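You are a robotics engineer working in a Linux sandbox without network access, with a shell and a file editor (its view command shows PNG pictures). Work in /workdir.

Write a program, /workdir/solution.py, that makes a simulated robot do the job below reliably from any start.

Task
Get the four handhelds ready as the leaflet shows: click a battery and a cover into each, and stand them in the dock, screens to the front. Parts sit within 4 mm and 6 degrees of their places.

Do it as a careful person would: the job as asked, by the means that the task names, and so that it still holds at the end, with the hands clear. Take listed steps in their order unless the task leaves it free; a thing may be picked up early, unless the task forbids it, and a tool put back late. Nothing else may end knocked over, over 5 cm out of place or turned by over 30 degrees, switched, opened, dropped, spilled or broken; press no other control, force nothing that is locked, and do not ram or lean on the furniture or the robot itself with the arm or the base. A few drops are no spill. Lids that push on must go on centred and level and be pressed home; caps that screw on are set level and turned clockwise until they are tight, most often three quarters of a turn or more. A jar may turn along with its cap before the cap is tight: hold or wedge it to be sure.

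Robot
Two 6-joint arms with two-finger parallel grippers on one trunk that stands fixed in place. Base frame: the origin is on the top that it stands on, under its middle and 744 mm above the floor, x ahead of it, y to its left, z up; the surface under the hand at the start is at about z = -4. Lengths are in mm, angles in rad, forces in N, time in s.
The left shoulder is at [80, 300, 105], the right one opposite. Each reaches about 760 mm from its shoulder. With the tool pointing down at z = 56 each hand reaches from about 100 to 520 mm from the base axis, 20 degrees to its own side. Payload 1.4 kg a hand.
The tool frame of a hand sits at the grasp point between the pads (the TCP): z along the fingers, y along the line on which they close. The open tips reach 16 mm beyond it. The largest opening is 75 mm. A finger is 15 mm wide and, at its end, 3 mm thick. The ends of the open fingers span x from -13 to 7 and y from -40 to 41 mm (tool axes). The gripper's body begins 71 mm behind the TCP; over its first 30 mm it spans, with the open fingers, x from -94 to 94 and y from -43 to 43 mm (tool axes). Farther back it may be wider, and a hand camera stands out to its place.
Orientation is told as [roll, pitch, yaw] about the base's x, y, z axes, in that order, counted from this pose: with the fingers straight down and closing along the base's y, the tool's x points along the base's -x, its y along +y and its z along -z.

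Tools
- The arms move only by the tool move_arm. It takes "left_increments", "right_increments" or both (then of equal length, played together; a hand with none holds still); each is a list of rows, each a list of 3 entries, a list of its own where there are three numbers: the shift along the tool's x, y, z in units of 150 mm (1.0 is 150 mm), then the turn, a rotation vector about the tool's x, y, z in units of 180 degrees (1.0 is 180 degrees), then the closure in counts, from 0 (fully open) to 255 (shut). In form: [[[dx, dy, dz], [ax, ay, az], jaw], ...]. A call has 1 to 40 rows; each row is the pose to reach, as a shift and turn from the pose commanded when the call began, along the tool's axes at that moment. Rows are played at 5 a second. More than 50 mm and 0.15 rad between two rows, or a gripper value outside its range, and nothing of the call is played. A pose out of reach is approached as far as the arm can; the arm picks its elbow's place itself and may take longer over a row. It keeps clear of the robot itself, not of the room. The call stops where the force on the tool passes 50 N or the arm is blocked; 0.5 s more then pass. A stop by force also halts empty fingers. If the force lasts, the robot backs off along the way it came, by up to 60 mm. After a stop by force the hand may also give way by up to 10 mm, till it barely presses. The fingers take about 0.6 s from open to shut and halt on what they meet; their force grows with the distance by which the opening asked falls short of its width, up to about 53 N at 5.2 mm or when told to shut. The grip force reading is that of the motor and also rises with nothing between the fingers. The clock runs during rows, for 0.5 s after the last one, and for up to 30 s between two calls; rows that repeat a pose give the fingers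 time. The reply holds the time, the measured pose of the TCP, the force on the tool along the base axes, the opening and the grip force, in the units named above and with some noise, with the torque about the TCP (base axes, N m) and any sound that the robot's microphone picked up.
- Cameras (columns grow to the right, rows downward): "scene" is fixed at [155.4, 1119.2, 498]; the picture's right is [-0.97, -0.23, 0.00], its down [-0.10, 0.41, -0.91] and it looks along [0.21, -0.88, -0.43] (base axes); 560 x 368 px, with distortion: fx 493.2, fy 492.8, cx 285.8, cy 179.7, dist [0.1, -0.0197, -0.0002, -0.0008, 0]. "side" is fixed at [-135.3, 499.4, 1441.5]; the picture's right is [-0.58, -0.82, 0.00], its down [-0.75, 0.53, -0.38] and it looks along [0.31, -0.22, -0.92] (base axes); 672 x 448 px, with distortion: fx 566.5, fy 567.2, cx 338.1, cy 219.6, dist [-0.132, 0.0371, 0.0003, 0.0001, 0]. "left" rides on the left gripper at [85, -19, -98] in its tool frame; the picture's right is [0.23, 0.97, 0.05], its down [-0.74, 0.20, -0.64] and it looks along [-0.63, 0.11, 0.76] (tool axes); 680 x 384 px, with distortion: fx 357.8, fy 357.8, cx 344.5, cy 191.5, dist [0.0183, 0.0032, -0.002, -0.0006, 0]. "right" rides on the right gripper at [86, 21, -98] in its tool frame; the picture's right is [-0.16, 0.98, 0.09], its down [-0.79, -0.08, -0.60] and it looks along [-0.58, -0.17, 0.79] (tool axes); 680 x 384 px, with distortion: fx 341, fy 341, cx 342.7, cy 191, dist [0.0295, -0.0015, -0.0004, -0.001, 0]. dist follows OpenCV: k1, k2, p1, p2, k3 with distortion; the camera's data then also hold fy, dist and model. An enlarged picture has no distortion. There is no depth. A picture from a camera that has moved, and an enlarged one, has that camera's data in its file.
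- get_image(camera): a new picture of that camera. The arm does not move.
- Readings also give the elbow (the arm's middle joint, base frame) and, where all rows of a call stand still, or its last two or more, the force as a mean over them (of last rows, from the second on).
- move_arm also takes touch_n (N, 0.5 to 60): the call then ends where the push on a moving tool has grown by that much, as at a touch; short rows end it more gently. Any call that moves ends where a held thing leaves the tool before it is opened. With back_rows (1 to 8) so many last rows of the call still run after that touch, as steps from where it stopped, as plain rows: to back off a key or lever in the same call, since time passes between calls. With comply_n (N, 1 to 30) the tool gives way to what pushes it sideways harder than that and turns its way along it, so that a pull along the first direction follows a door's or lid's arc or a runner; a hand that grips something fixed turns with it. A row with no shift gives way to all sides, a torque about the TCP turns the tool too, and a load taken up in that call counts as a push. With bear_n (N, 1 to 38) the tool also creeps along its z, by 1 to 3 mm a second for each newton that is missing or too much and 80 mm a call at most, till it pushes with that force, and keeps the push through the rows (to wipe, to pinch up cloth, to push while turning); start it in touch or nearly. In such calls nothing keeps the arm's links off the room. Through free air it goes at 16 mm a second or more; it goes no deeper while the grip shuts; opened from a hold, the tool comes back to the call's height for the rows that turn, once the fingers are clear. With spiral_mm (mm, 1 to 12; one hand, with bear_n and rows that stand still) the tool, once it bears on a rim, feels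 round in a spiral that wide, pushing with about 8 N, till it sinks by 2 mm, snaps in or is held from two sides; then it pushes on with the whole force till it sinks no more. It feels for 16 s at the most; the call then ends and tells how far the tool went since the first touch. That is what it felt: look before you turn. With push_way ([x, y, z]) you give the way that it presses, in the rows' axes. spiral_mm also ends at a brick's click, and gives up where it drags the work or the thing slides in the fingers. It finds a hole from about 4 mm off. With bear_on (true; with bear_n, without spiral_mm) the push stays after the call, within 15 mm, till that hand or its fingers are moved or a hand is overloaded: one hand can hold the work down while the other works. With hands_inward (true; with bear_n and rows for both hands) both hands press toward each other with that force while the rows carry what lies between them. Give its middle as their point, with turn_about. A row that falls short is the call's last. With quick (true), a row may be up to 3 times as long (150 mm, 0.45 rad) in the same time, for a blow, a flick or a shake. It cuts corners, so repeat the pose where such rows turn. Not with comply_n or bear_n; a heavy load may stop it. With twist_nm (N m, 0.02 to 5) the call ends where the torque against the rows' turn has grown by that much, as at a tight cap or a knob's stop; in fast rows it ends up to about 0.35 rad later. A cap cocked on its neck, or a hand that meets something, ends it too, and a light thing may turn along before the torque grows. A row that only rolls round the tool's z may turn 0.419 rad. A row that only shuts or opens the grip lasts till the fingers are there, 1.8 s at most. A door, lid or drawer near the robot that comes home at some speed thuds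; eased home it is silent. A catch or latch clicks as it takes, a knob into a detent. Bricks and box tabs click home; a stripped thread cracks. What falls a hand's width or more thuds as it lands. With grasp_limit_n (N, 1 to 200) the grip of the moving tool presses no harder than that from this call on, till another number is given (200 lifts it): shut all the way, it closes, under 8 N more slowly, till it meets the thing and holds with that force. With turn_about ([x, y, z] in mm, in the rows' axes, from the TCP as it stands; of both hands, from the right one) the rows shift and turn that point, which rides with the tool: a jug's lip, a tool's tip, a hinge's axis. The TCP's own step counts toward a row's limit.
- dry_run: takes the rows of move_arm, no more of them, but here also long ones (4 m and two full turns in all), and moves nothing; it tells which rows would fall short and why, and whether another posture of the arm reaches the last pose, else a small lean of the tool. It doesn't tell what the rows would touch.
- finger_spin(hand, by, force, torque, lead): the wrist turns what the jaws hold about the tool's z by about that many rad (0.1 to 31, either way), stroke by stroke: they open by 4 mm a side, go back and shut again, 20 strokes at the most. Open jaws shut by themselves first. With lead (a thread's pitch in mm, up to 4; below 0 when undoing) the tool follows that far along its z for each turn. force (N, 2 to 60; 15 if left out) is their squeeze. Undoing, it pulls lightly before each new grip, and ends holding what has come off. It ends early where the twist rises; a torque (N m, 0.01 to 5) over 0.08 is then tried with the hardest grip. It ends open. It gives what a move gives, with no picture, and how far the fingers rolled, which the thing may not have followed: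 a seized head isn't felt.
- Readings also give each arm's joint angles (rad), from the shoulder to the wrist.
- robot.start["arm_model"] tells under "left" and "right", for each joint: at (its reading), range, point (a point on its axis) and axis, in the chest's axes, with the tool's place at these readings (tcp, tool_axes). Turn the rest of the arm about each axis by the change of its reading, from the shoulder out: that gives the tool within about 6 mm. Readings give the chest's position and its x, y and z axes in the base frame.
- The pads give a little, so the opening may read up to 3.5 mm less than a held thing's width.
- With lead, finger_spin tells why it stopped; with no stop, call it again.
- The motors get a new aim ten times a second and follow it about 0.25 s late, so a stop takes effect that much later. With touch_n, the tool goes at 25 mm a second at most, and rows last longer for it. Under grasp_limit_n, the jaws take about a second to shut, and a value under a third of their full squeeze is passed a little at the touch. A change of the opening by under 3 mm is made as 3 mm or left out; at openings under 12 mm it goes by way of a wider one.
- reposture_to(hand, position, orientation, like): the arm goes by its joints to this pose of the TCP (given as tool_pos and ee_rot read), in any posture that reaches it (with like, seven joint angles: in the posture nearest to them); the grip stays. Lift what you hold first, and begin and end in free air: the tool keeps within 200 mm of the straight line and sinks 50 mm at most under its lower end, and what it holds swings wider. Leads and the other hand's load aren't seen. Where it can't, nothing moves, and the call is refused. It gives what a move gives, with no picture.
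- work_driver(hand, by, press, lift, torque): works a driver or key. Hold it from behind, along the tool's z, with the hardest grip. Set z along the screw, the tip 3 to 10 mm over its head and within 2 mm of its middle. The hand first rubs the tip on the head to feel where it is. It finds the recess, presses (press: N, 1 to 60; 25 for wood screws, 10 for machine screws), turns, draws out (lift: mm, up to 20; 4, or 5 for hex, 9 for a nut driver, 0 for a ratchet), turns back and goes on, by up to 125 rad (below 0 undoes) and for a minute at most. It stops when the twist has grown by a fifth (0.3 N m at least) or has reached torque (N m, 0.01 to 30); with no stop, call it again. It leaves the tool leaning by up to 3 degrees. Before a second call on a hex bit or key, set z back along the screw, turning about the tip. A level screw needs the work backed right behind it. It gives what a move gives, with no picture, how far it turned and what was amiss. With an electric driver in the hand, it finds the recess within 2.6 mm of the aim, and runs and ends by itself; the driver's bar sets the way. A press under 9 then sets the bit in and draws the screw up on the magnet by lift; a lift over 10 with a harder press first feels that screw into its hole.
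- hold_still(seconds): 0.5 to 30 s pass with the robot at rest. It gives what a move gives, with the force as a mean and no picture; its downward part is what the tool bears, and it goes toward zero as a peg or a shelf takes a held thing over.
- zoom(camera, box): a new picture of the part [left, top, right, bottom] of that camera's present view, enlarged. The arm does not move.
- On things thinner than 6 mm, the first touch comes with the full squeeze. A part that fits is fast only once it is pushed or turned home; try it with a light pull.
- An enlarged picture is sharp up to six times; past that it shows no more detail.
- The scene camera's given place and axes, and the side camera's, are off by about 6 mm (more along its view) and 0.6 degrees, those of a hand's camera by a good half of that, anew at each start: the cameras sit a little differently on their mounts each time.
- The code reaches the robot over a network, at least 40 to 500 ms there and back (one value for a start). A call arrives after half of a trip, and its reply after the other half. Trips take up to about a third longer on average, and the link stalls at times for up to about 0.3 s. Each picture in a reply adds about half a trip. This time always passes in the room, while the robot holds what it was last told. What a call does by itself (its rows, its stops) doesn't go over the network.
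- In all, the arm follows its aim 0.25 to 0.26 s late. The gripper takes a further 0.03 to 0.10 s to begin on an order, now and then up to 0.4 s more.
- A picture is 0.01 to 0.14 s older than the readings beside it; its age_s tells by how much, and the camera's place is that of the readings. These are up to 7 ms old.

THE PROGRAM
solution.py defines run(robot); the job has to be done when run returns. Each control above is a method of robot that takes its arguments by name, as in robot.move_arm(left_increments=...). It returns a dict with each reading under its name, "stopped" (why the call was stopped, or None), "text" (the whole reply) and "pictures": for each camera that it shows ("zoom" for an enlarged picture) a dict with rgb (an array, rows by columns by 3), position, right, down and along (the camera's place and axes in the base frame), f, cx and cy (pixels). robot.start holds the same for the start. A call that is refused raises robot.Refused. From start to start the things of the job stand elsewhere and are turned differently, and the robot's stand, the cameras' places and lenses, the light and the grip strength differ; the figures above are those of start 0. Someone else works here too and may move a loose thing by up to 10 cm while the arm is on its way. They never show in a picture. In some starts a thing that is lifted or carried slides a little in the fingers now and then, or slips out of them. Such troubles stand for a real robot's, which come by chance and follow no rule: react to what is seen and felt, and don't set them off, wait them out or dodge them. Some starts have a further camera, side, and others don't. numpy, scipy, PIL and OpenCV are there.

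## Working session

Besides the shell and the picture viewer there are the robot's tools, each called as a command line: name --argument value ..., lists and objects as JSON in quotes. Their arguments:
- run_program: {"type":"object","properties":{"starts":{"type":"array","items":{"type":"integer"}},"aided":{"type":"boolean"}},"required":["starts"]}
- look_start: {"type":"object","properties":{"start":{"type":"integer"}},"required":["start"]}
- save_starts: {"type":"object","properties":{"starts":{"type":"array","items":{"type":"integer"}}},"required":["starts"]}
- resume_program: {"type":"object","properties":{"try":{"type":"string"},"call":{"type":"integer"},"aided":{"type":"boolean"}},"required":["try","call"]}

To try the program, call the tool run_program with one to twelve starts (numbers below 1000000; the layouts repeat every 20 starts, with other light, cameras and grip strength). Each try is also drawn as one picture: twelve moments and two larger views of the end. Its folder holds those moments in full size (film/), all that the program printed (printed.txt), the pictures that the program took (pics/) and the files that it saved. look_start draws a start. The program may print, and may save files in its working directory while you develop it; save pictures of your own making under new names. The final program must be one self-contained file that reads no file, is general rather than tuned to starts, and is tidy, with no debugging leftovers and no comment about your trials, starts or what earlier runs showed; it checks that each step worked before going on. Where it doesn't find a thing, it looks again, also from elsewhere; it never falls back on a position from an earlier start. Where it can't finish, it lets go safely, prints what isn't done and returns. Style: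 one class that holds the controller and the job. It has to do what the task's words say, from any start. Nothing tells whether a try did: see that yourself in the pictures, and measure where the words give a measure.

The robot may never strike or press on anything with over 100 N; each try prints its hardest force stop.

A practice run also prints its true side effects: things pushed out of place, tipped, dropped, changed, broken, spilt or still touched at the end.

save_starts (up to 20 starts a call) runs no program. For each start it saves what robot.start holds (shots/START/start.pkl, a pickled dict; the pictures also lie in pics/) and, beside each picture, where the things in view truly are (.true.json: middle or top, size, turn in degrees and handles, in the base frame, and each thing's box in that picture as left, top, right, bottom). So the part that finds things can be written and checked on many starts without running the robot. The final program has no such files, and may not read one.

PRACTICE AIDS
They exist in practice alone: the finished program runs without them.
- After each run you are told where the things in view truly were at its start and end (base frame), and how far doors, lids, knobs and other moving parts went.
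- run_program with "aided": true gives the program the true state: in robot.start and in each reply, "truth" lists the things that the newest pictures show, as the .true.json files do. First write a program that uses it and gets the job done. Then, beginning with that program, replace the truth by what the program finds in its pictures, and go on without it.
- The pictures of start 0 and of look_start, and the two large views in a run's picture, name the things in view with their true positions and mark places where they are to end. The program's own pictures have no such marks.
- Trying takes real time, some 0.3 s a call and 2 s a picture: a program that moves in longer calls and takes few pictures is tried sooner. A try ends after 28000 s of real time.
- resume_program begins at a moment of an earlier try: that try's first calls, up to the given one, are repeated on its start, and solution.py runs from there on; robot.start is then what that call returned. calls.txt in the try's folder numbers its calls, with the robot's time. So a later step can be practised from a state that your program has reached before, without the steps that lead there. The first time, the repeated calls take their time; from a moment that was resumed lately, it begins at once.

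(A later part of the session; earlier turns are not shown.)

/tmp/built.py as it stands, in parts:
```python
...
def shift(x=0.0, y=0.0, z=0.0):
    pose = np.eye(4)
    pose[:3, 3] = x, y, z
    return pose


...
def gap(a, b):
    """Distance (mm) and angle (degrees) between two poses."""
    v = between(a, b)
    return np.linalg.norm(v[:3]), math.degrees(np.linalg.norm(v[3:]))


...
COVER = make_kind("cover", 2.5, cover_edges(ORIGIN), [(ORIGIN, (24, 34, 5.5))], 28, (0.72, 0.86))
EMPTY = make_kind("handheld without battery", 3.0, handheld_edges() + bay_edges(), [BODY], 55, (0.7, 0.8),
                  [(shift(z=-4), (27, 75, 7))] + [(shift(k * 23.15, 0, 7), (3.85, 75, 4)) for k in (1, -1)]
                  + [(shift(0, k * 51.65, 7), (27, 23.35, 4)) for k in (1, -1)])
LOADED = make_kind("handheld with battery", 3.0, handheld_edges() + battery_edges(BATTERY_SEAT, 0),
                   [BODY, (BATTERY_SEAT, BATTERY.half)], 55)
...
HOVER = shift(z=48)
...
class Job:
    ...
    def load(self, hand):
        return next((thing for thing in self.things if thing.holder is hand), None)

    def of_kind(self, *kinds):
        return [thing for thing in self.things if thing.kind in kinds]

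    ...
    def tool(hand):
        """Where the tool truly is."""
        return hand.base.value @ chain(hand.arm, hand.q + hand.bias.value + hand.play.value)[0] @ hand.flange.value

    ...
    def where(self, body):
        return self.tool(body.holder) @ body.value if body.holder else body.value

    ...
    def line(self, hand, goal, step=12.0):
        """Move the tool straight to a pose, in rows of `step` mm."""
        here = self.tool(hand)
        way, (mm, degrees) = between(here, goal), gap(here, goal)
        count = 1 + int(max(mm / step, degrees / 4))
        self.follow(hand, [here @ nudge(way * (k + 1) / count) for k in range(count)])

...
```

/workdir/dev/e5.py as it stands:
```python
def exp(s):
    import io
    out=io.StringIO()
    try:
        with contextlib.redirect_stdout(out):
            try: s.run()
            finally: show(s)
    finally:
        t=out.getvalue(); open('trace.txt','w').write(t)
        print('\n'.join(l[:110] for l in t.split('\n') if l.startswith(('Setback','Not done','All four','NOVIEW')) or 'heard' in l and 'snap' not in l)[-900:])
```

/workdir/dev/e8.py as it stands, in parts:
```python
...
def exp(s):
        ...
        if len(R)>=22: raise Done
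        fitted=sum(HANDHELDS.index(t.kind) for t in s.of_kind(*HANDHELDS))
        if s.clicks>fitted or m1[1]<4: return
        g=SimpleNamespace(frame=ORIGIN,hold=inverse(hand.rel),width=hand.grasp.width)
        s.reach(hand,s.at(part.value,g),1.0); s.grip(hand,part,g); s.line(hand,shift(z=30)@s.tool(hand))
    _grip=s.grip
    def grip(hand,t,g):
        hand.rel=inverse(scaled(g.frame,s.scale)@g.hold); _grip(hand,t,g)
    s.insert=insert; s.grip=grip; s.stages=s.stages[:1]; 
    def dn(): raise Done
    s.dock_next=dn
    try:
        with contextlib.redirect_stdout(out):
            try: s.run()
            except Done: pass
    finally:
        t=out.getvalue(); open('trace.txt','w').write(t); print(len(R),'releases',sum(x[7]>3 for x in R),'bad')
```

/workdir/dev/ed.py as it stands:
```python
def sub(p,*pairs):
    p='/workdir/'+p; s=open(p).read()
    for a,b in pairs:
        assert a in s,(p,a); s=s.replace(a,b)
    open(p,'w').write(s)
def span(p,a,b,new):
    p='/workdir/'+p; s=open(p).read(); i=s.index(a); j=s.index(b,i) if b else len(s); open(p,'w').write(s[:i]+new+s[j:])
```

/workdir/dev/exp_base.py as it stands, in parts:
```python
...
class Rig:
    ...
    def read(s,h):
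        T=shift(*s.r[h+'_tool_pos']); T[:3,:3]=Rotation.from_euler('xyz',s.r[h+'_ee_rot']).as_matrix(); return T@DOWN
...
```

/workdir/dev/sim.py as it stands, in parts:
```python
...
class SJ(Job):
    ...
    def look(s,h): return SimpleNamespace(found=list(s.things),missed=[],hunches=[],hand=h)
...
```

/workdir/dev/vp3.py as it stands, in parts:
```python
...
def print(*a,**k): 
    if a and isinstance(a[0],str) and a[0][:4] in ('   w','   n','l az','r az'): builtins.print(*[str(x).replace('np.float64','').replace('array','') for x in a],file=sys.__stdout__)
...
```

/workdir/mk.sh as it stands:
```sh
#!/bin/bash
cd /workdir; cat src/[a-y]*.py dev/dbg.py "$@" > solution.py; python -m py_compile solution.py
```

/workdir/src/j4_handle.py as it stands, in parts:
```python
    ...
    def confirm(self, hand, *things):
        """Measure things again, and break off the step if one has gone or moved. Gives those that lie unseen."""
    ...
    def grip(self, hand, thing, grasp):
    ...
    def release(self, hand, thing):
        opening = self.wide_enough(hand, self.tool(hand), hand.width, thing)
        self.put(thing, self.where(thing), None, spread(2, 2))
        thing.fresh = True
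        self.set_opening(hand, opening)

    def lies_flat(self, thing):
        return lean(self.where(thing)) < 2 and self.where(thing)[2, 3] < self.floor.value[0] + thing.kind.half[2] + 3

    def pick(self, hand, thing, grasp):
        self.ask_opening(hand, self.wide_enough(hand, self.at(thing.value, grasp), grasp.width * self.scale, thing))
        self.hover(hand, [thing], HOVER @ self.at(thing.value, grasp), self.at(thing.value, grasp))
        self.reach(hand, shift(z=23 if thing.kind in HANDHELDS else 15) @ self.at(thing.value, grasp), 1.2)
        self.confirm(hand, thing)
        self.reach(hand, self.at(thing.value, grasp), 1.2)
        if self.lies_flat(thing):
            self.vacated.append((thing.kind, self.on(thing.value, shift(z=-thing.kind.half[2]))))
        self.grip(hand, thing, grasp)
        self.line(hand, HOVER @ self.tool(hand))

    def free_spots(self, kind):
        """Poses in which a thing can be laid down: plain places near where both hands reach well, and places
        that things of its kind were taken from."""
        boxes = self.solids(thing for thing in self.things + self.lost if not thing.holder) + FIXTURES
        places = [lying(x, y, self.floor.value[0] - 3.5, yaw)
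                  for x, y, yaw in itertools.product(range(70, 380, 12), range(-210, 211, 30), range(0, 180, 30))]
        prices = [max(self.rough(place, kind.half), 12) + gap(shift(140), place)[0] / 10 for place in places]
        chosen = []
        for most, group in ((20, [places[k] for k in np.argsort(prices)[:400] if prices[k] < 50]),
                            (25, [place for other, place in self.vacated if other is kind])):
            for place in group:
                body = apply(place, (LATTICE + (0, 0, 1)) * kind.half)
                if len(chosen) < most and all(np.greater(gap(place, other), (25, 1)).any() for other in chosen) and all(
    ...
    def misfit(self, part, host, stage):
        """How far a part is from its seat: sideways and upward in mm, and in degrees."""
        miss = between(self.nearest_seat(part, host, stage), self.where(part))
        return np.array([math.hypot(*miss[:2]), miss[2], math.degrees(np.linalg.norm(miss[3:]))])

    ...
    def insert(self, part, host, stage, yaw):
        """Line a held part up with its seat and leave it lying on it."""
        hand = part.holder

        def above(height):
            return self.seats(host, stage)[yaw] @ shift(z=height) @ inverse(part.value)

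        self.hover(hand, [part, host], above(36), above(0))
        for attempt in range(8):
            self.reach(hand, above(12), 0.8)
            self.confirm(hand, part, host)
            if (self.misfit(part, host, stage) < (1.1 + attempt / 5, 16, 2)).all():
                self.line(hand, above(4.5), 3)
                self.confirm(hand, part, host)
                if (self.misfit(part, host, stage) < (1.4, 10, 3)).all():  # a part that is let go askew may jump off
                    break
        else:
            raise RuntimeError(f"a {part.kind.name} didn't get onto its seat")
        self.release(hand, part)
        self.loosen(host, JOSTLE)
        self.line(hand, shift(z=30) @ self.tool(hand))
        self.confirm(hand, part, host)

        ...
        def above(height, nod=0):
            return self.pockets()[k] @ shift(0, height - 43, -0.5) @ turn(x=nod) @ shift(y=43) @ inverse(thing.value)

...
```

run_program --starts '[59,71,60,63,64,66]' --aided true

```text
start 59: the program ran to its end; ended at 453 s after 219 calls; force stops 0; side effects: none; picture: runs/027_start59/film.png
truly, at the start (base frame, mm): charging dock middle [465.0, 7.0, 24.0], turned -91.0 degrees; handheld middle [300.0, 152.0, 9.0], turned 81.0 degrees; handheld middle [272.0, 77.0, 9.0], turned 72.0 degrees; handheld middle [265.0, 0.0, 9.0], turned 84.0 degrees; handheld middle [240.0, -74.0, 9.0], turned 74.0 degrees; battery middle [263.0, 380.0, 5.0], turned 32.0 degrees; battery cover middle [238.0, -226.0, 4.0], turned 83.0 degrees; battery middle [276.0, 293.0, 5.0], turned 22.0 degrees; battery cover middle [227.0, -315.0, 4.0], turned 167.0 degrees; battery middle [330.0, 396.0, 5.0], turned -99.0 degrees; battery cover middle [339.0, -263.0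, 4.0], turned 98.0 degrees; battery middle [343.0, 322.0, 5.0], turned -120.0 degrees; battery cover middle [336.0, -335.0, 4.0], turned -6.0 degrees; cover tray middle [283.0, -287.0, 0.0], turned -97.0 degrees; battery tray middle [297.0, 341.0, -1.0], turned -78.0 degrees; leaflet middle [568.0, 430.0, 125.0], turned -101.0 degrees
truly, at the end (base frame, mm): charging dock middle [465.0, 7.0, 24.0], turned -91.0 degrees; handheld middle [300.0, 152.0, 9.0], turned 81.0 degrees; handheld middle [272.0, 77.0, 9.0], turned 72.0 degrees; handheld middle [265.0, 0.0, 9.0], turned 84.0 degrees; handheld middle [240.0, -74.0, 9.0], turned 74.0 degrees; battery middle [263.0, 380.0, 5.0], turned 32.0 degrees; battery cover middle [238.0, -226.0, 4.0], turned 83.0 degrees; battery middle [276.0, 293.0, 5.0], turned 22.0 degrees; battery cover middle [227.0, -315.0, 4.0], turned 167.0 degrees; battery middle [330.0, 396.0, 5.0], turned -99.0 degrees; battery cover middle [339.0, -263.0, 4.0], turned 98.0 degrees; battery middle [343.0, 322.0, 5.0], turned -120.0 degrees; battery cover middle [336.0, -335.0, 4.0], turned -6.0 degrees; cover tray middle [283.0, -287.0, 0.0], turned -97.0 degrees; battery tray middle [297.0, 341.0, -1.0], turned -78.0 degrees; teal t-shirt middle [271.0, -545.0, 34.0], its own corners (two of the hem, then the upper outer ends) [[260.0, -511.0, 0.0], [246.0, -534.0, 0.0], [287.0, -619.0, 0.0], [207.0, -444.0, -1.0]], the middle of its top edge [302.0, -492.0, 2.0], 19% lying open
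0 releases 0 bad

start 71: the program ran to its end; ended at 469 s after 231 calls; force stops 0; side effects: none; picture: runs/027_start71/film.png
truly, at the start (base frame, mm): charging dock middle [489.0, 5.0, 27.0], turned -90.0 degrees; handheld middle [318.0, 126.0, 11.0], turned -99.0 degrees; handheld middle [327.0, 35.0, 11.0], turned 91.0 degrees; handheld middle [324.0, -33.0, 11.0], turned 92.0 degrees; handheld middle [324.0, -102.0, 11.0], turned 95.0 degrees; battery middle [296.0, 342.0, 8.0], turned 119.0 degrees; battery cover middle [270.0, -239.0, 6.0], turned -25.0 degrees; battery middle [311.0, 269.0, 8.0], turned -169.0 degrees; battery cover middle [253.0, -331.0, 6.0], turned 99.0 degrees; battery middle [379.0, 351.0, 8.0], turned -118.0 degrees; battery cover middle [374.0, -243.0, 6.0], turned 177.0 degrees; battery middle [376.0, 281.0, 8.0], turned 72.0 degrees; battery cover middle [347.0, -338.0, 6.0], turned -138.0 degrees; battery tray middle [342.0, 307.0, 2.0], turned -85.0 degrees; cover tray middle [308.0, -285.0, 2.0], turned -97.0 degrees; leaflet middle [603.0, 434.0, 127.0], turned -88.0 degrees
truly, at the end (base frame, mm): charging dock middle [489.0, 5.0, 27.0], turned -90.0 degrees; handheld middle [318.0, 126.0, 11.0], turned -99.0 degrees; handheld middle [327.0, 35.0, 11.0], turned 91.0 degrees; handheld middle [324.0, -33.0, 11.0], turned 92.0 degrees; handheld middle [324.0, -102.0, 11.0], turned 95.0 degrees; battery middle [296.0, 342.0, 8.0], turned 119.0 degrees; battery cover middle [270.0, -239.0, 6.0], turned -25.0 degrees; battery middle [311.0, 269.0, 8.0], turned -169.0 degrees; battery cover middle [253.0, -331.0, 6.0], turned 99.0 degrees; battery middle [379.0, 351.0, 8.0], turned -118.0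 degrees; battery cover middle [374.0, -243.0, 6.0], turned 177.0 degrees; battery middle [376.0, 281.0, 8.0], turned 72.0 degrees; battery cover middle [347.0, -338.0, 6.0], turned -138.0 degrees; cover tray middle [308.0, -285.0, 2.0], turned -97.0 degrees; battery tray middle [342.0, 307.0, 2.0], turned -85.0 degrees; teal t-shirt middle [300.0, -559.0, 37.0], its own corners (two of the hem, then the upper outer ends) [[289.0, -525.0, 2.0], [274.0, -547.0, 2.0], [315.0, -633.0, 2.0], [236.0, -457.0, 2.0]], the middle of its top edge [330.0, -506.0, 4.0], 19% lying open
0 releases 0 bad

start 60: the program ran to its end; ended at 478 s after 216 calls; force stops 0; side effects: none; picture: runs/027_start60/film.png
truly, at the start (base frame, mm): charging dock middle [443.0, 43.0, 26.0], turned -95.0 degrees; handheld middle [278.0, 182.0, 11.0], turned 84.0 degrees; handheld middle [276.0, 92.0, 11.0], turned 85.0 degrees; handheld middle [268.0, -6.0, 11.0], turned -100.0 degrees; handheld middle [263.0, -76.0, 11.0], turned 82.0 degrees; battery middle [258.0, 391.0, 7.0], turned 77.0 degrees; battery cover middle [220.0, -215.0, 5.0], turned -12.0 degrees; battery middle [256.0, 322.0, 7.0], turned 117.0 degrees; battery cover middle [209.0, -297.0, 5.0], turned 93.0 degrees; battery middle [340.0, 391.0, 7.0], turned -99.0 degrees; battery cover middle [322.0, -212.0, 5.0], turned 169.0 degrees; battery middle [365.0, 321.0, 7.0], turned -134.0 degrees; battery cover middle [302.0, -300.0, 5.0], turned 8.0 degrees; battery tray middle [309.0, 359.0, 1.0], turned -94.0 degrees; cover tray middle [258.0, -249.0, 1.0], turned -97.0 degrees; folded orange t-shirt middle [521.0, -509.0, 56.0], turned -95.0 degrees
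truly, at the end (base frame, mm): charging dock middle [443.0, 43.0, 26.0], turned -95.0 degrees; handheld middle [278.0, 182.0, 11.0], turned 84.0 degrees; handheld middle [276.0, 92.0, 11.0], turned 85.0 degrees; handheld middle [268.0, -6.0, 11.0], turned -100.0 degrees; handheld middle [263.0, -76.0, 11.0], turned 82.0 degrees; battery middle [258.0, 391.0, 7.0], turned 77.0 degrees; battery cover middle [220.0, -215.0, 5.0], turned -12.0 degrees; battery middle [256.0, 322.0, 7.0], turned 117.0 degrees; battery cover middle [209.0, -297.0, 5.0], turned 93.0 degrees; battery middle [340.0, 391.0, 7.0], turned -99.0 degrees; battery cover middle [322.0, -212.0, 5.0], turned 169.0 degrees; battery middle [365.0, 321.0, 7.0], turned -134.0 degrees; battery cover middle [302.0, -300.0, 5.0], turned 8.0 degrees; battery tray middle [309.0, 359.0, 1.0], turned -94.0 degrees; teal t-shirt middle [239.0, -502.0, 36.0], its own corners (two of the hem, then the upper outer ends) [[230.0, -467.0, 2.0], [214.0, -489.0, 2.0], [250.0, -577.0, 1.0], [181.0, -397.0, 1.0]], the middle of its top edge [273.0, -451.0, 3.0], 19% lying open; cover tray middle [258.0, -249.0, 1.0], turned -97.0 degrees
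0 releases 0 bad

start 63: the program ran to its end; ended at 476 s after 219 calls; force stops 0; side effects: none; picture: runs/027_start63/film.png
truly, at the start (base frame, mm): charging dock middle [457.0, 53.0, 22.0], turned -89.0 degrees; handheld middle [273.0, 197.0, 6.0], turned -99.0 degrees; handheld middle [271.0, 121.0, 6.0], turned 80.0 degrees; handheld middle [273.0, 28.0, 6.0], turned 85.0 degrees; handheld middle [266.0, -49.0, 6.0], turned 91.0 degrees; battery middle [233.0, 393.0, 2.0], turned 104.0 degrees; battery cover middle [251.0, -210.0, 1.0], turned 74.0 degrees; battery middle [234.0, 321.0, 2.0], turned 96.0 degrees; battery cover middle [257.0, -299.0, 1.0], turned 53.0 degrees; battery middle [339.0, 380.0, 2.0], turned 61.0 degrees; battery cover middle [340.0, -215.0, 1.0], turned 90.0 degrees; battery middle [321.0, 310.0, 2.0], turned 96.0 degrees; battery cover middle [365.0, -294.0, 1.0], turned -150.0 degrees; cover tray middle [299.0, -254.0, -4.0], turned -85.0 degrees; battery tray middle [282.0, 353.0, -4.0], turned -95.0 degrees; leaflet middle [529.0, 472.0, 127.0], turned -85.0 degrees
truly, at the end (base frame, mm): charging dock middle [457.0, 53.0, 22.0], turned -89.0 degrees; handheld middle [273.0, 197.0, 6.0], turned -99.0 degrees; handheld middle [271.0, 121.0, 6.0], turned 80.0 degrees; handheld middle [273.0, 28.0, 6.0], turned 85.0 degrees; handheld middle [266.0, -49.0, 6.0], turned 91.0 degrees; battery middle [233.0, 393.0, 2.0], turned 104.0 degrees; battery cover middle [251.0, -210.0, 1.0], turned 74.0 degrees; battery middle [234.0, 321.0, 2.0], turned 96.0 degrees; battery cover middle [257.0, -299.0, 1.0], turned 53.0 degrees; battery middle [339.0, 380.0, 2.0], turned 61.0 degrees; battery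 cover middle [340.0, -215.0, 1.0], turned 90.0 degrees; battery middle [321.0, 310.0, 2.0], turned 96.0 degrees; battery cover middle [365.0, -294.0, 1.0], turned -150.0 degrees; battery tray middle [282.0, 353.0, -4.0], turned -95.0 degrees; cover tray middle [299.0, -254.0, -4.0], turned -85.0 degrees; teal t-shirt middle [326.0, -515.0, 31.0], its own corners (two of the hem, then the upper outer ends) [[311.0, -482.0, -3.0], [299.0, -506.0, -3.0], [349.0, -586.0, -4.0], [252.0, -421.0, -4.0]], the middle of its top edge [351.0, -459.0, -2.0], 19% lying open
0 releases 0 bad

start 64: the program ran to its end; ended at 401 s after 201 calls; force stops 0; side effects: none; picture: runs/027_start64/film.png
truly, at the start (base frame, mm): charging dock middle [470.0, -53.0, 23.0], turned -98.0 degrees; handheld middle [291.0, 94.0, 8.0], turned 89.0 degrees; handheld middle [282.0, 25.0, 8.0], turned 85.0 degrees; handheld middle [274.0, -53.0, 8.0], turned 84.0 degrees; handheld middle [265.0, -130.0, 8.0], turned 84.0 degrees; battery middle [284.0, 330.0, 4.0], turned 82.0 degrees; battery cover middle [241.0, -269.0, 3.0], turned 91.0 degrees; battery middle [252.0, 266.0, 4.0], turned -38.0 degrees; battery cover middle [218.0, -338.0, 3.0], turned 68.0 degrees; battery middle [365.0, 310.0, 4.0], turned 36.0 degrees; battery cover middle [326.0, -284.0, 3.0], turned 106.0 degrees; battery middle [336.0, 241.0, 4.0], turned -46.0 degrees; battery cover middle [313.0, -359.0, 3.0], turned -83.0 degrees; battery tray middle [312.0, 287.0, -2.0], turned -106.0 degrees; cover tray middle [277.0, -308.0, -2.0], turned -101.0 degrees; leaflet middle [626.0, 421.0, 125.0], turned -88.0 degrees
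truly, at the end (base frame, mm): charging dock middle [470.0, -53.0, 23.0], turned -98.0 degrees; handheld middle [291.0, 94.0, 8.0], turned 89.0 degrees; handheld middle [282.0, 25.0, 8.0], turned 85.0 degrees; handheld middle [274.0, -53.0, 8.0], turned 84.0 degrees; handheld middle [265.0, -130.0, 8.0], turned 84.0 degrees; battery middle [284.0, 330.0, 4.0], turned 82.0 degrees; battery cover middle [241.0, -269.0, 3.0], turned 91.0 degrees; battery middle [252.0, 266.0, 4.0], turned -38.0 degrees; battery cover middle [218.0, -338.0, 3.0], turned 68.0 degrees; battery middle [365.0, 310.0, 4.0], turned 36.0 degrees; battery cover middle [326.0, -284.0, 3.0], turned 106.0 degrees; battery middle [336.0, 241.0, 4.0], turned -46.0 degrees; battery cover middle [313.0, -359.0, 3.0], turned -83.0 degrees; cover tray middle [277.0, -308.0, -2.0], turned -101.0 degrees; battery tray middle [312.0, 287.0, -2.0], turned -106.0 degrees; teal t-shirt middle [247.0, -576.0, 33.0], its own corners (two of the hem, then the upper outer ends) [[239.0, -540.0, -1.0], [222.0, -562.0, -1.0], [257.0, -650.0, -2.0], [191.0, -470.0, -2.0]], the middle of its top edge [281.0, -525.0, 1.0], 19% lying open
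0 releases 0 bad

start 66: the program ran to its end; ended at 441 s after 204 calls; force stops 0; side effects: none; picture: runs/027_start66/film.png
truly, at the start (base frame, mm): charging dock middle [410.0, 54.0, 29.0], turned -77.0 degrees; handheld middle [213.0, 201.0, 13.0], turned 90.0 degrees; handheld middle [213.0, 116.0, 13.0], turned 90.0 degrees; handheld middle [213.0, 31.0, 13.0], turned 90.0 degrees; handheld middle [213.0, -54.0, 13.0], turned -87.0 degrees; battery middle [199.0, 418.0, 9.0], turned 98.0 degrees; battery cover middle [214.0, -184.0, 8.0], turned -75.0 degrees; battery middle [193.0, 351.0, 9.0], turned -169.0 degrees; battery cover middle [218.0, -258.0, 8.0], turned 101.0 degrees; battery middle [285.0, 417.0, 9.0], turned 3.0 degrees; battery cover middle [315.0, -175.0, 8.0], turned 91.0 degrees; battery middle [288.0, 336.0, 9.0], turned 107.0 degrees; battery cover middle [322.0, -248.0, 8.0], turned -93.0 degrees; cover tray middle [267.0, -219.0, 3.0], turned -87.0 degrees; folded orange t-shirt middle [544.0, -464.0, 58.0], turned -90.0 degrees; folded orange t-shirt middle [545.0, -469.0, 37.0], turned -88.0 degrees
truly, at the end (base frame, mm): charging dock middle [410.0, 54.0, 29.0], turned -77.0 degrees; handheld middle [213.0, 201.0, 13.0], turned 90.0 degrees; handheld middle [213.0, 116.0, 13.0], turned 90.0 degrees; handheld middle [213.0, 31.0, 13.0], turned 90.0 degrees; handheld middle [213.0, -54.0, 13.0], turned -87.0 degrees; battery middle [199.0, 418.0, 9.0], turned 98.0 degrees; battery cover middle [214.0, -184.0, 8.0], turned -75.0 degrees; battery middle [193.0, 351.0, 9.0], turned -169.0 degrees; battery cover middle [218.0, -258.0, 8.0], turned 101.0 degrees; battery middle [285.0, 417.0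, 9.0], turned 3.0 degrees; battery cover middle [315.0, -175.0, 8.0], turned 91.0 degrees; battery middle [288.0, 336.0, 9.0], turned 107.0 degrees; battery cover middle [322.0, -248.0, 8.0], turned -93.0 degrees; battery tray middle [245.0, 375.0, 3.0], turned -94.0 degrees; teal t-shirt middle [263.0, -486.0, 38.0], its own corners (two of the hem, then the upper outer ends) [[250.0, -452.0, 4.0], [237.0, -476.0, 4.0], [281.0, -559.0, 3.0], [195.0, -388.0, 3.0]], the middle of its top edge [291.0, -432.0, 5.0], 19% lying open; returns basket middle [258.0, -481.0, 20.0], turned -90.0 degrees
0 releases 0 bad
```

```bash
cd /workdir; head -12 runs/027_start59/trace.txt | cut -c1-200; grep -n "lies_flat" src/*.py | cut -c1-150
```

```text
#54 t59 SEARCH
Setback: a cover can't be found.
Not done: 4 of the handhelds lack their battery; 4 of the handhelds aren't in the dock.
src/j4_handle.py:73:    def lies_flat(self, thing):
src/j4_handle.py:82:        if self.lies_flat(thing):
src/j4_handle.py:192:        t, k = min(pairs, key=lambda pair: total[pair].min() + 100 * self.lies_flat(things[pair[0]]))
```

```bash
cd /workdir; python - <<'E'
s=open('dev/e8.py').read()
s=s.replace("s.stages=s.stages[:1]; ","_fn=s.fit_next").replace("    def dn(): raise Done\n    s.dock_next=dn","    def fn(st):\n        if st.part is COVER: raise Done\n        _fn(st)\n    s.fit_next=fn")
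open('dev/e8.py','w').write(s)
E
./mk.sh dev/e8.py; rm -rf runs/027_*/log.pkl runs/027_*/pics; df -h /workdir | tail -1
```

```text
/dev/vda        252G   13G   69G  16% /
```

run_program --starts '[59,71,60,63,64]' --aided true

```text
start 59: the program ran to its end; ended at 1332 s after 936 calls; force stops 5, the hardest at 61 N; side effects: handheld is still touched; battery is still touched; picture: runs/028_start59/film.png
truly, at the start (base frame, mm): charging dock middle [465.0, 7.0, 24.0], turned -91.0 degrees; handheld middle [300.0, 152.0, 9.0], turned 81.0 degrees; handheld middle [272.0, 77.0, 9.0], turned 72.0 degrees; handheld middle [265.0, 0.0, 9.0], turned 84.0 degrees; handheld middle [240.0, -74.0, 9.0], turned 74.0 degrees; battery middle [263.0, 380.0, 5.0], turned 32.0 degrees; battery cover middle [238.0, -226.0, 4.0], turned 83.0 degrees; battery middle [276.0, 293.0, 5.0], turned 22.0 degrees; battery cover middle [227.0, -315.0, 4.0], turned 167.0 degrees; battery middle [330.0, 396.0, 5.0], turned -99.0 degrees; battery cover middle [339.0, -263.0, 4.0], turned 98.0 degrees; battery middle [343.0, 322.0, 5.0], turned -120.0 degrees; battery cover middle [336.0, -335.0, 4.0], turned -6.0 degrees; cover tray middle [283.0, -287.0, 0.0], turned -97.0 degrees; battery tray middle [297.0, 341.0, -1.0], turned -78.0 degrees; leaflet middle [568.0, 430.0, 125.0], turned -101.0 degrees
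truly, at the end (base frame, mm): charging dock middle [472.0, -12.0, 24.0], turned -90.0 degrees; handheld middle [152.0, -120.0, 15.0], turned -91.0 degrees; handheld middle [281.0, 71.0, 9.0], turned 81.0 degrees; handheld middle [73.0, -48.0, 5.0], turned -21.0 degrees; handheld middle [184.0, -30.0, 17.0], turned 92.0 degrees; battery middle [152.0, -120.0, 26.0], turned -91.0 degrees; battery cover middle [238.0, -226.0, 4.0], turned 83.0 degrees; battery middle [73.0, -48.0, 16.0], turned -22.0 degrees; battery cover middle [228.0, -315.0, 4.0], turned 167.0 degrees; battery middle [329.0, 401.0, 5.0], turned -100.0 degrees; battery cover middle [339.0, -263.0, 4.0], turned 98.0 degrees; battery middle [341.0, 327.0, 5.0], turned -121.0 degrees; battery cover middle [336.0, -335.0, 4.0], turned -6.0 degrees; battery tray middle [296.0, 347.0, -1.0], turned -79.0 degrees; handheld tray middle [278.0, 33.0, 0.0], turned -99.0 degrees; cover tray middle [283.0, -287.0, 0.0], turned -97.0 degrees
21 releases 2 bad

start 71: the program ran to its end; ended at 313 s after 181 calls; force stops 0; side effects: none; picture: runs/028_start71/film.png
truly, at the start (base frame, mm): charging dock middle [489.0, 5.0, 27.0], turned -90.0 degrees; handheld middle [318.0, 126.0, 11.0], turned -99.0 degrees; handheld middle [327.0, 35.0, 11.0], turned 91.0 degrees; handheld middle [324.0, -33.0, 11.0], turned 92.0 degrees; handheld middle [324.0, -102.0, 11.0], turned 95.0 degrees; battery middle [296.0, 342.0, 8.0], turned 119.0 degrees; battery cover middle [270.0, -239.0, 6.0], turned -25.0 degrees; battery middle [311.0, 269.0, 8.0], turned -169.0 degrees; battery cover middle [253.0, -331.0, 6.0], turned 99.0 degrees; battery middle [379.0, 351.0, 8.0], turned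 -118.0 degrees; battery cover middle [374.0, -243.0, 6.0], turned 177.0 degrees; battery middle [376.0, 281.0, 8.0], turned 72.0 degrees; battery cover middle [347.0, -338.0, 6.0], turned -138.0 degrees; battery tray middle [342.0, 307.0, 2.0], turned -85.0 degrees; cover tray middle [308.0, -285.0, 2.0], turned -97.0 degrees; leaflet middle [603.0, 434.0, 127.0], turned -88.0 degrees
truly, at the end (base frame, mm): charging dock middle [489.0, 5.0, 27.0], turned -90.0 degrees; handheld middle [314.0, 126.0, 11.0], turned -99.0 degrees; handheld middle [328.0, 35.0, 11.0], turned 91.0 degrees; handheld middle [324.0, -35.0, 11.0], turned 92.0 degrees; handheld middle [324.0, -102.0, 11.0], turned 95.0 degrees; battery middle [320.0, -32.0, 29.0], turned 120.0 degrees; battery cover middle [270.0, -239.0, 6.0], turned -25.0 degrees; battery middle [311.0, 269.0, 8.0], turned -169.0 degrees; battery cover middle [253.0, -331.0, 6.0], turned 99.0 degrees; battery middle [379.0, 351.0, 8.0], turned -118.0 degrees; battery cover middle [374.0, -243.0, 6.0], turned 177.0 degrees; battery middle [295.0, 77.0, 28.0], turned 168.0 degrees; battery cover middle [347.0, -338.0, 6.0], turned -138.0 degrees; cover tray middle [308.0, -285.0, 2.0], turned -97.0 degrees; battery tray middle [342.0, 307.0, 2.0], turned -85.0 degrees; teal t-shirt middle [300.0, -559.0, 37.0], its own corners (two of the hem, then the upper outer ends) [[289.0, -525.0, 2.0], [274.0, -547.0, 2.0], [315.0, -633.0, 2.0], [236.0, -457.0, 2.0]], the middle of its top edge [330.0, -506.0, 4.0], 19% lying open
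3 releases 1 bad

start 60: the program ran to its end; ended at 617 s after 405 calls; force stops 1, the hardest at 58 N; side effects: none; picture: runs/028_start60/film.png
truly, at the start (base frame, mm): charging dock middle [443.0, 43.0, 26.0], turned -95.0 degrees; handheld middle [278.0, 182.0, 11.0], turned 84.0 degrees; handheld middle [276.0, 92.0, 11.0], turned 85.0 degrees; handheld middle [268.0, -6.0, 11.0], turned -100.0 degrees; handheld middle [263.0, -76.0, 11.0], turned 82.0 degrees; battery middle [258.0, 391.0, 7.0], turned 77.0 degrees; battery cover middle [220.0, -215.0, 5.0], turned -12.0 degrees; battery middle [256.0, 322.0, 7.0], turned 117.0 degrees; battery cover middle [209.0, -297.0, 5.0], turned 93.0 degrees; battery middle [340.0, 391.0, 7.0], turned -99.0 degrees; battery cover middle [322.0, -212.0, 5.0], turned 169.0 degrees; battery middle [365.0, 321.0, 7.0], turned -134.0 degrees; battery cover middle [302.0, -300.0, 5.0], turned 8.0 degrees; battery tray middle [309.0, 359.0, 1.0], turned -94.0 degrees; cover tray middle [258.0, -249.0, 1.0], turned -97.0 degrees; folded orange t-shirt middle [521.0, -509.0, 56.0], turned -95.0 degrees
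truly, at the end (base frame, mm): charging dock middle [443.0, 43.0, 26.0], turned -95.0 degrees; handheld middle [281.0, 185.0, 11.0], turned 84.0 degrees; handheld middle [284.0, 94.0, 11.0], turned 81.0 degrees; handheld middle [131.0, 87.0, 12.0], turned -57.0 degrees; handheld middle [258.0, -74.0, 11.0], turned 82.0 degrees; battery middle [284.0, 94.0, 22.0], turned 82.0 degrees; battery cover middle [220.0, -215.0, 5.0], turned -12.0 degrees; battery middle [281.0, 185.0, 22.0], turned 84.0 degrees; battery cover middle [209.0, -297.0, 5.0], turned 93.0 degrees; battery middle [275.0, -69.0, 28.0], turned 93.0 degrees; battery cover middle [322.0, -212.0, 5.0], turned 169.0 degrees; battery middle [130.0, 87.0, 23.0], turned -56.0 degrees; battery cover middle [302.0, -300.0, 5.0], turned 8.0 degrees; battery tray middle [310.0, 359.0, 1.0], turned -94.0 degrees; cover tray middle [258.0, -249.0, 1.0], turned -97.0 degrees; teal t-shirt middle [239.0, -502.0, 36.0], its own corners (two of the hem, then the upper outer ends) [[230.0, -467.0, 2.0], [214.0, -489.0, 2.0], [250.0, -577.0, 1.0], [181.0, -397.0, 1.0]], the middle of its top edge [273.0, -451.0, 3.0], 19% lying open
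12 releases 3 bad

start 63: the program ran to its end; ended at 1497 s after 965 calls; force stops 1, the hardest at 53 N; side effects: the hand isn't clear of battery; picture: runs/028_start63/film.png
truly, at the start (base frame, mm): charging dock middle [457.0, 53.0, 22.0], turned -89.0 degrees; handheld middle [273.0, 197.0, 6.0], turned -99.0 degrees; handheld middle [271.0, 121.0, 6.0], turned 80.0 degrees; handheld middle [273.0, 28.0, 6.0], turned 85.0 degrees; handheld middle [266.0, -49.0, 6.0], turned 91.0 degrees; battery middle [233.0, 393.0, 2.0], turned 104.0 degrees; battery cover middle [251.0, -210.0, 1.0], turned 74.0 degrees; battery middle [234.0, 321.0, 2.0], turned 96.0 degrees; battery cover middle [257.0, -299.0, 1.0], turned 53.0 degrees; battery middle [339.0, 380.0, 2.0], turned 61.0 degrees; battery cover middle [340.0, -215.0, 1.0], turned 90.0 degrees; battery middle [321.0, 310.0, 2.0], turned 96.0 degrees; battery cover middle [365.0, -294.0, 1.0], turned -150.0 degrees; cover tray middle [299.0, -254.0, -4.0], turned -85.0 degrees; battery tray middle [282.0, 353.0, -4.0], turned -95.0 degrees; leaflet middle [529.0, 472.0, 127.0], turned -85.0 degrees
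truly, at the end (base frame, mm): charging dock middle [457.0, 53.0, 22.0], turned -89.0 degrees; handheld middle [121.0, -40.0, 2.0], turned -88.0 degrees; handheld middle [93.0, 96.0, 2.0], turned 120.0 degrees; handheld middle [282.0, 80.0, 6.0], turned 80.0 degrees; handheld middle [306.0, -36.0, 6.0], turned 93.0 degrees; battery middle [93.0, 96.0, 13.0], turned 120.0 degrees; battery cover middle [251.0, -210.0, 1.0], turned 74.0 degrees; battery middle [121.0, -40.0, 14.0], turned -88.0 degrees; battery cover middle [257.0, -299.0, 1.0], turned 53.0 degrees; battery middle [306.0, -36.0, 20.0], turned 92.0 degrees; battery cover middle [340.0, -215.0, 1.0], turned 90.0 degrees; battery middle [282.0, 80.0, 17.0], turned 81.0 degrees; battery cover middle [365.0, -294.0, 1.0], turned -150.0 degrees; handheld tray middle [288.0, 75.0, -4.0], turned -84.0 degrees; cover tray middle [299.0, -254.0, -4.0], turned -85.0 degrees; teal t-shirt middle [326.0, -515.0, 31.0], its own corners (two of the hem, then the upper outer ends) [[311.0, -482.0, -3.0], [299.0, -506.0, -3.0], [349.0, -586.0, -4.0], [252.0, -421.0, -4.0]], the middle of its top edge [351.0, -459.0, -2.0], 19% lying open
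22 releases 2 bad

start 64: the program ran to its end; ended at 753 s after 458 calls; force stops 0; side effects: none; picture: runs/028_start64/film.png
truly, at the start (base frame, mm): charging dock middle [470.0, -53.0, 23.0], turned -98.0 degrees; handheld middle [291.0, 94.0, 8.0], turned 89.0 degrees; handheld middle [282.0, 25.0, 8.0], turned 85.0 degrees; handheld middle [274.0, -53.0, 8.0], turned 84.0 degrees; handheld middle [265.0, -130.0, 8.0], turned 84.0 degrees; battery middle [284.0, 330.0, 4.0], turned 82.0 degrees; battery cover middle [241.0, -269.0, 3.0], turned 91.0 degrees; battery middle [252.0, 266.0, 4.0], turned -38.0 degrees; battery cover middle [218.0, -338.0, 3.0], turned 68.0 degrees; battery middle [365.0, 310.0, 4.0], turned 36.0 degrees; battery cover middle [326.0, -284.0, 3.0], turned 106.0 degrees; battery middle [336.0, 241.0, 4.0], turned -46.0 degrees; battery cover middle [313.0, -359.0, 3.0], turned -83.0 degrees; battery tray middle [312.0, 287.0, -2.0], turned -106.0 degrees; cover tray middle [277.0, -308.0, -2.0], turned -101.0 degrees; leaflet middle [626.0, 421.0, 125.0], turned -88.0 degrees
truly, at the end (base frame, mm): charging dock middle [470.0, -53.0, 23.0], turned -98.0 degrees; handheld middle [291.0, 94.0, 8.0], turned 88.0 degrees; handheld middle [282.0, 26.0, 8.0], turned 85.0 degrees; handheld middle [268.0, -62.0, 8.0], turned 86.0 degrees; handheld middle [283.0, 30.0, 30.0], turned 84.0 degrees; battery middle [284.0, 330.0, 4.0], turned 82.0 degrees; battery cover middle [241.0, -269.0, 3.0], turned 91.0 degrees; battery middle [252.0, 266.0, 4.0], turned -38.0 degrees; battery cover middle [218.0, -338.0, 3.0], turned 68.0 degrees; battery middle [268.0, -60.0, 25.0], turned 86.0 degrees;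 battery cover middle [326.0, -284.0, 3.0], turned 106.0 degrees; battery middle [336.0, 241.0, 4.0], turned -46.0 degrees; battery cover middle [313.0, -359.0, 3.0], turned -83.0 degrees; cover tray middle [277.0, -308.0, -2.0], turned -101.0 degrees; battery tray middle [312.0, 287.0, -2.0], turned -106.0 degrees; teal t-shirt middle [247.0, -576.0, 33.0], its own corners (two of the hem, then the upper outer ends) [[239.0, -540.0, -1.0], [222.0, -562.0, -1.0], [257.0, -650.0, -2.0], [191.0, -470.0, -2.0]], the middle of its top edge [281.0, -525.0, 1.0], 19% lying open
8 releases 2 bad
```

```bash
cd /workdir; python - <<'E'
import numpy as np,glob
np.set_printoptions(precision=1,suppress=True,linewidth=200)
print('n h off | x y up | Fz | side up ang | clicks')
for f in sorted(glob.glob('runs/028_*/rel.npy')):
    print(f[5:16])
    for r in np.load(f): print('  %4d %4.1f %3.1f | %4.1f %4.1f %4.1f | %4.1f | %4.1f %4.1f %4.1f | %d'%tuple(r))
E
grep -H -B1 -i "stopped" runs/028_*/trace.txt | cut -c6-170 | head -40
```

```text
n h off | x y up | Fz | side up ang | clicks
028_start59
    78  2.0 1.6 |  0.1 -0.4  5.1 | 11.7 |  0.3  5.8  0.2 | 0
   260  8.0 0.9 |  0.4 -0.6  8.3 |  0.6 |  0.3  9.0  1.2 | 1
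   276  4.5 0.0 | -0.1  0.2  6.1 |  7.5 |  0.4  6.9  0.3 | 1
   295  4.5 0.0 |  0.1  0.1  6.1 |  7.4 |  0.4  6.9  0.4 | 1
   313 10.5 0.0 | -0.2  0.3 10.3 |  0.3 |  0.3  8.3  0.5 | 1
   331  8.0 0.0 |  0.0  0.4  8.4 |  1.4 |  0.4  8.6  0.2 | 1
   347  4.5 0.9 | -0.1  0.1  6.3 |  6.8 |  0.4  7.3  0.3 | 1
   377  8.0 0.0 |  0.1  0.4  7.8 |  2.7 |  0.3  8.1  0.4 | 1
   395  4.5 2.2 |  3.9  2.0  6.8 | 10.4 |  2.8  4.1 12.8 | 1
   412  2.0 0.9 |  0.3 -0.4  4.8 | 13.5 |  0.4  5.2  0.7 | 1
   536 10.5 1.6 | -1.5 -1.6  9.7 |  0.8 | 99.0 99.0 99.0 | 1
   560  8.0 0.0 | -0.1  0.1  7.9 | -0.9 |  0.4  8.5  0.5 | 1
   576  8.0 2.2 |  0.6  0.2  7.0 |  2.3 |  0.5  7.8  0.4 | 1
   592  2.0 1.6 |  0.4  0.1  5.0 | 11.3 |  0.3  5.3  0.3 | 1
   613 10.5 0.9 | -1.5 -0.6 10.6 | -1.3 | 99.0 99.0 99.0 | 1
   662  4.5 0.0 | -0.3  0.3  5.8 |  7.4 |  0.5  6.6  0.3 | 1
   682  8.0 2.2 |  0.9 -3.0  7.8 |  0.0 |  2.5  4.1  8.0 | 1
   740  8.0 1.6 |  0.3 -0.5  8.1 |  0.5 |  0.6  8.6  0.1 | 1
   760  4.5 1.6 |  0.4  0.2  5.6 |  8.0 |  0.3  6.4  0.5 | 1
   775  8.0 1.6 |  2.3 -0.6  8.6 |  1.3 |  0.6  8.3  1.9 | 1
   795 10.5 2.2 |  1.3  1.9 10.8 |  0.3 |  1.8  5.0  7.0 | 1
028_start60
    76  2.0 2.2 |  1.0 -2.8  6.3 | 17.0 |  2.1  4.6  7.5 | 0
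    94  2.0 0.9 | -0.5  0.1  2.4 | 11.1 |  0.4  2.9  0.3 | 0
   126  2.0 2.2 |  0.2  0.3  3.3 |  9.8 |  0.4  3.8  2.6 | 1
   158  8.0 0.0 | -0.1  0.9  7.2 |  0.0 |  0.4  7.4  0.2 | 2
   174  4.5 2.2 |  0.4 -0.4  5.6 |  1.9 |  0.3  7.7  1.6 | 2
   190 10.5 1.6 | -1.2 -1.7 10.1 |  0.1 | 99.0 99.0 99.0 | 2
   213 10.5 1.6 | -0.8  2.6  9.7 | -1.0 |  1.9  7.8 17.6 | 2
   230  8.0 1.6 |  1.3  1.5  6.8 | -0.4 |  7.7  7.1  1.0 | 2
   250  8.0 1.6 | -0.9  1.0  8.7 | -0.6 | 99.0 99.0 99.0 | 2
   273  4.5 1.6 | -0.2 -0.8  5.1 |  5.0 |  0.7  5.5  0.2 | 2
   372  8.0 0.0 | -0.1 -0.2  7.6 | -0.8 |  0.2  7.8  0.4 | 2
   389  2.0 2.2 | -0.1 -0.2  3.3 | 10.7 |  0.2  3.9  0.6 | 2
028_start63
    75  2.0 1.6 |  0.4 -0.6  2.8 |  3.9 |  0.3  3.0  0.5 | 0
   110  8.0 0.0 |  1.5  5.0  8.3 | -0.4 |  3.7  4.0  7.9 | 1
   148 10.5 0.9 |  1.6  1.2 11.3 | -2.5 |  2.6  4.2 12.2 | 1
   249 10.5 1.6 | -0.4 -0.5  9.6 | -2.2 |  0.3  7.7  1.5 | 1
   269  4.5 1.6 | -0.6  0.0  5.2 |  1.5 |  0.2  5.3  0.8 | 1
   398  2.0 2.2 | -0.8  0.5  4.0 |  9.5 |  0.2  4.5  0.4 | 2
   496  8.0 0.9 | -0.9 -0.7  9.1 | -0.1 |  7.2  6.5 15.4 | 2
   517  8.0 0.9 |  0.3 -0.1  8.4 | -0.3 |  0.4  8.0  0.5 | 2
   536  4.5 0.0 |  0.2  0.3  5.1 |  3.5 |  0.6  5.6  0.2 | 2
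   732  2.0 1.6 |  0.1  0.2  3.2 |  7.0 |  0.2  3.2  0.1 | 2
   770  8.0 0.0 |  0.1  0.0  6.8 | -1.5 |  0.8  6.9  0.3 | 3
   788  8.0 0.0 |  0.1  0.4  7.4 |  0.5 |  0.7  7.4  0.2 | 3
   805  4.5 2.2 | -0.3  0.5  4.8 | -0.6 |  0.7  5.0  0.6 | 3
   823  4.5 1.6 | -0.5 -0.4  4.8 |  6.3 |  0.8  5.2  0.3 | 3
   840  2.0 2.2 | -0.1  1.1  4.4 | 10.4 |  0.7  4.7  0.3 | 3
   856 10.5 0.9 |  0.0  0.5  7.9 | -0.6 |  0.6  7.7  0.2 | 3
   874  2.0 2.2 | -0.3  0.7  4.6 |  8.3 |  0.5  4.8  0.6 | 3
   891  4.5 0.9 | -0.4  0.5  4.7 | -2.8 |  0.6  4.7  0.4 | 3
   908 10.5 0.0 |  0.2 -0.5 10.9 |  0.7 |  2.8  4.4  7.6 | 3
   928  8.0 0.0 | -0.2  0.5  9.9 |  0.6 |  0.4  7.8  3.5 | 3
   945  4.5 0.9 |  0.1  1.0  6.0 |  2.2 |  0.6  5.6  0.4 | 3
   962  2.0 1.6 |  0.3  1.0  3.9 |  5.2 |  0.8  4.2  0.3 | 3
028_start64
    80 10.5 0.0 | -0.8 -0.8 12.2 | -0.7 |  0.3  6.5  0.1 | 0
    98  8.0 0.0 | -0.1  0.3  6.7 |  0.7 |  0.2  6.8  0.2 | 0
   119 10.5 0.0 |  0.6 -0.6 10.4 | -0.6 |  0.3  7.2  1.8 | 0
   138 10.5 1.6 |  2.4  1.2 10.1 |  0.1 |  4.5  3.6 12.9 | 0
   165  4.5 0.9 | -0.4 -0.1  5.5 |  2.1 |  0.1  5.3  0.1 | 0
   182  4.5 0.0 | -0.3  0.1  4.5 |  2.7 |  0.1  4.4  0.4 | 0
   209 10.5 0.9 | -0.5  0.9  9.6 | -1.1 |  0.5  7.6  0.2 | 0
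   224 10.5 1.6 | -1.9  1.3  9.9 |  0.1 | 99.0 99.0 99.0 | 0
028_start71
    97 10.5 2.2 | -1.0  1.2 11.0 |  0.6 | 99.0 99.0 99.0 | 0
   124  4.5 0.0 | -0.1 -0.4  6.6 |  4.3 |  0.3  7.4  0.3 | 0
   143  4.5 0.0 |  0.0  0.3  6.3 |  0.2 |  0.2  7.7  1.1 | 0
028_start59/trace.txt-#238 t413 PICK L batt[279, 393, 7] g(-90,-10,y5)
028_start59/trace.txt:   #354 l F [ 0.1  0.6 -1. ] z 67.8 op 10.1 stopped in row 3 (left hand): the held thing left the tool; the commanded pose is now the measured 

028_start59/trace.txt-#483 t715 PICK L batt[166, -7, 3] g(-89,0,y5)
028_start59/trace.txt:   #491 l F [-0.7  1.9 -2.2] z 56.2 op 4.4 stopped in row 5 (left hand): the held thing left the tool; the commanded pose is now the measured o

028_start59/trace.txt-   #698 discover emptH[163, -30, 37] lean 7 score 0.85
028_start59/trace.txt:   #699 r F [-0.4 -2.2  5.6] z 55.2 op 50.8 stopped in row 4 (right hand): the force on the tool passed its limit at 58 N (the readings are fro
028_start59/trace.txt:Setback: the right arm was stopped: stopped in row 4 (right hand): the force on the tool passed its limit at 58 N (the readings are from after 

028_start59/trace.txt-#825 t1121 LAY_DOWN batt[291, 73, 77] [178, -120, 2, -90]
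028_start59/trace.txt:   #829 r F [-1.8 -1.3  4.7] z 49.2 op 33.8 stopped in row 4 (right hand): the force on the tool passed its limit at 61 N (the readings are fro
028_start59/trace.txt:Setback: the right arm was stopped: stopped in row 4 (right hand): the force on the tool passed its limit at 61 N (the readings are from after 
028_start59/trace.txt-#830 t1133 LAY_DOWN batt[177, -122, 48] [178, -120, 2, 90]
028_start59/trace.txt:   #834 r F [ 0.4 -0.9  3.5] z 48.9 op 33.9 stopped in row 4 (right hand): the force on the tool passed its limit at 60 N (the readings are fro
028_start59/trace.txt:Setback: the right arm was stopped: stopped in row 4 (right hand): the force on the tool passed its limit at 60 N (the readings are from after 

028_start59/trace.txt-#851 t1166 LAY_DOWN batt[373, -157, 112] [178, -120, 3, -90]
028_start59/trace.txt:   #855 r F [ 0.3 -0.1  5.4] z 49.3 op 33.8 stopped in row 4 (right hand): the force on the tool passed its limit at 60 N (the readings are fro
028_start59/trace.txt:Setback: the right arm was stopped: stopped in row 4 (right hand): the force on the tool passed its limit at 60 N (the readings are from after 

028_start59/trace.txt-   #870 held not seen by left [(0.31, 79), (0.31, 78), (0.31, 77)]
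028_start59/trace.txt:   #871 l F [-0.1  8.2 -1.6] z 265.3 op 74.8 heard: snap stopped in row 3 (left hand): the force on the tool passed its limit at 52 N (the read
028_start59/trace.txt:Setback: the left arm was stopped: stopped in row 3 (left hand): the force on the tool passed its limit at 52 N (the readings are from after th

028_start60/trace.txt-#291 t400 LAY_DOWN batt[141, -63, 42] [142, 90, 7, 120]
028_start60/trace.txt:   #295 l F [-1.9 -0.1  5.8] z 51.2 op 35.4 stopped in row 4 (left hand): the force on the tool passed its limit at 58 N (the readings are from
028_start60/trace.txt:Setback: the left arm was stopped: stopped in row 4 (left hand): the force on the tool passed its limit at 58 N (the readings are from after th

028_start63/trace.txt-   misfit [3.65 4.03 7.88]
028_start63/trace.txt:   #119 l F [0.6 0.  0. ] z 67.1 op 0.0 stopped in row 1 (left hand): the held thing left the tool; the commanded pose is now the measured one

028_start63/trace.txt-#158 t230 LAY_DOWN batt[278, 112, 55] [118, 60, 0, -120]
028_start63/trace.txt:   #160 r F [1.1 2.6 0.4] z 79.9 op 5.9 stopped in row 4 (right hand): the held thing left the tool; the commanded pose is now the measured one

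028_start63/trace.txt-#292 t446 LAY_DOWN batt[131, -89, 39] [130, -60, 0, 90]
028_start63/trace.txt:   #296 r F [-1.1 -1.3  6. ] z 49.0 op 53.0 stopped in row 4 (right hand): the force on the tool passed its limit at 53 N (the readings are fro
028_start63/trace.txt:Setback: the right arm was stopped: stopped in row 4 (right hand): the force on the tool passed its limit at 53 N (the readings are from after 

028_start71/trace.txt-   #138 missed emptH[304, 88, 15]
```

```bash
cd /workdir/dev && export OMP_NUM_THREADS=1 OPENBLAS_NUM_THREADS=1; grep -c "wedged" ../src/j4_handle.py; cat > p1.py <<'E'
from ed import *
sub('src/j4_handle.py',
("""                self.line(hand, above(4.5), 3)
                self.confirm(hand, part, host)
                if (self.misfit(part, host, stage) < (1.4, 10, 3)).all():  # a part that is let go askew may jump off
""","""                for _ in range(2):  # into touch, for a part that falls onto the rim may bounce off
                    self.line(hand, above(3.5), 3)
                self.confirm(hand, part, host)
                if (self.misfit(part, host, stage) < (1.5, 8, 3)).all():
"""),
("""        self.grip(hand, thing, grasp)
        self.line(hand, HOVER @ self.tool(hand))
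""","""        self.grip(hand, thing, grasp)
        for host in self.of_kind(EMPTY, LOADED):
            if gap(host.value, self.where(thing))[0] < 25:
                self.try_lift(thing, host)
        self.line(hand, HOVER @ self.tool(hand))

    def try_lift(self, part, host):
        \"\"\"Lift a part a little off a handheld, and put it back if the handheld comes along.\"\"\"
        hand, place = part.holder, self.tool(part.holder)
        self.line(hand, shift(z=14) @ place, 5)
        if host not in self.look(hand).found or not self.lies_flat(host):
            self.line(hand, place, 5)
            self.release(hand, part)
            raise RuntimeError(f"a {part.kind.name} is wedged in its seat")
"""))
E
python p1.py; python sim.py 3 81 2>&1 | tail -8 | cut -c1-200; cd ..; ./mk.sh dev/e5.py; rm -rf runs/02[0-4]_*/pics
```

```text
0
3 ok docked 4 calls 251 t 545 cpu 25 relays 0 1 0 blind 0 overs 4 setbacks 0 leaf 38 76
81 ok docked 4 calls 263 t 557 cpu 28 relays 1 0 2 blind 0 overs 3 setbacks 0 leaf 999 
```

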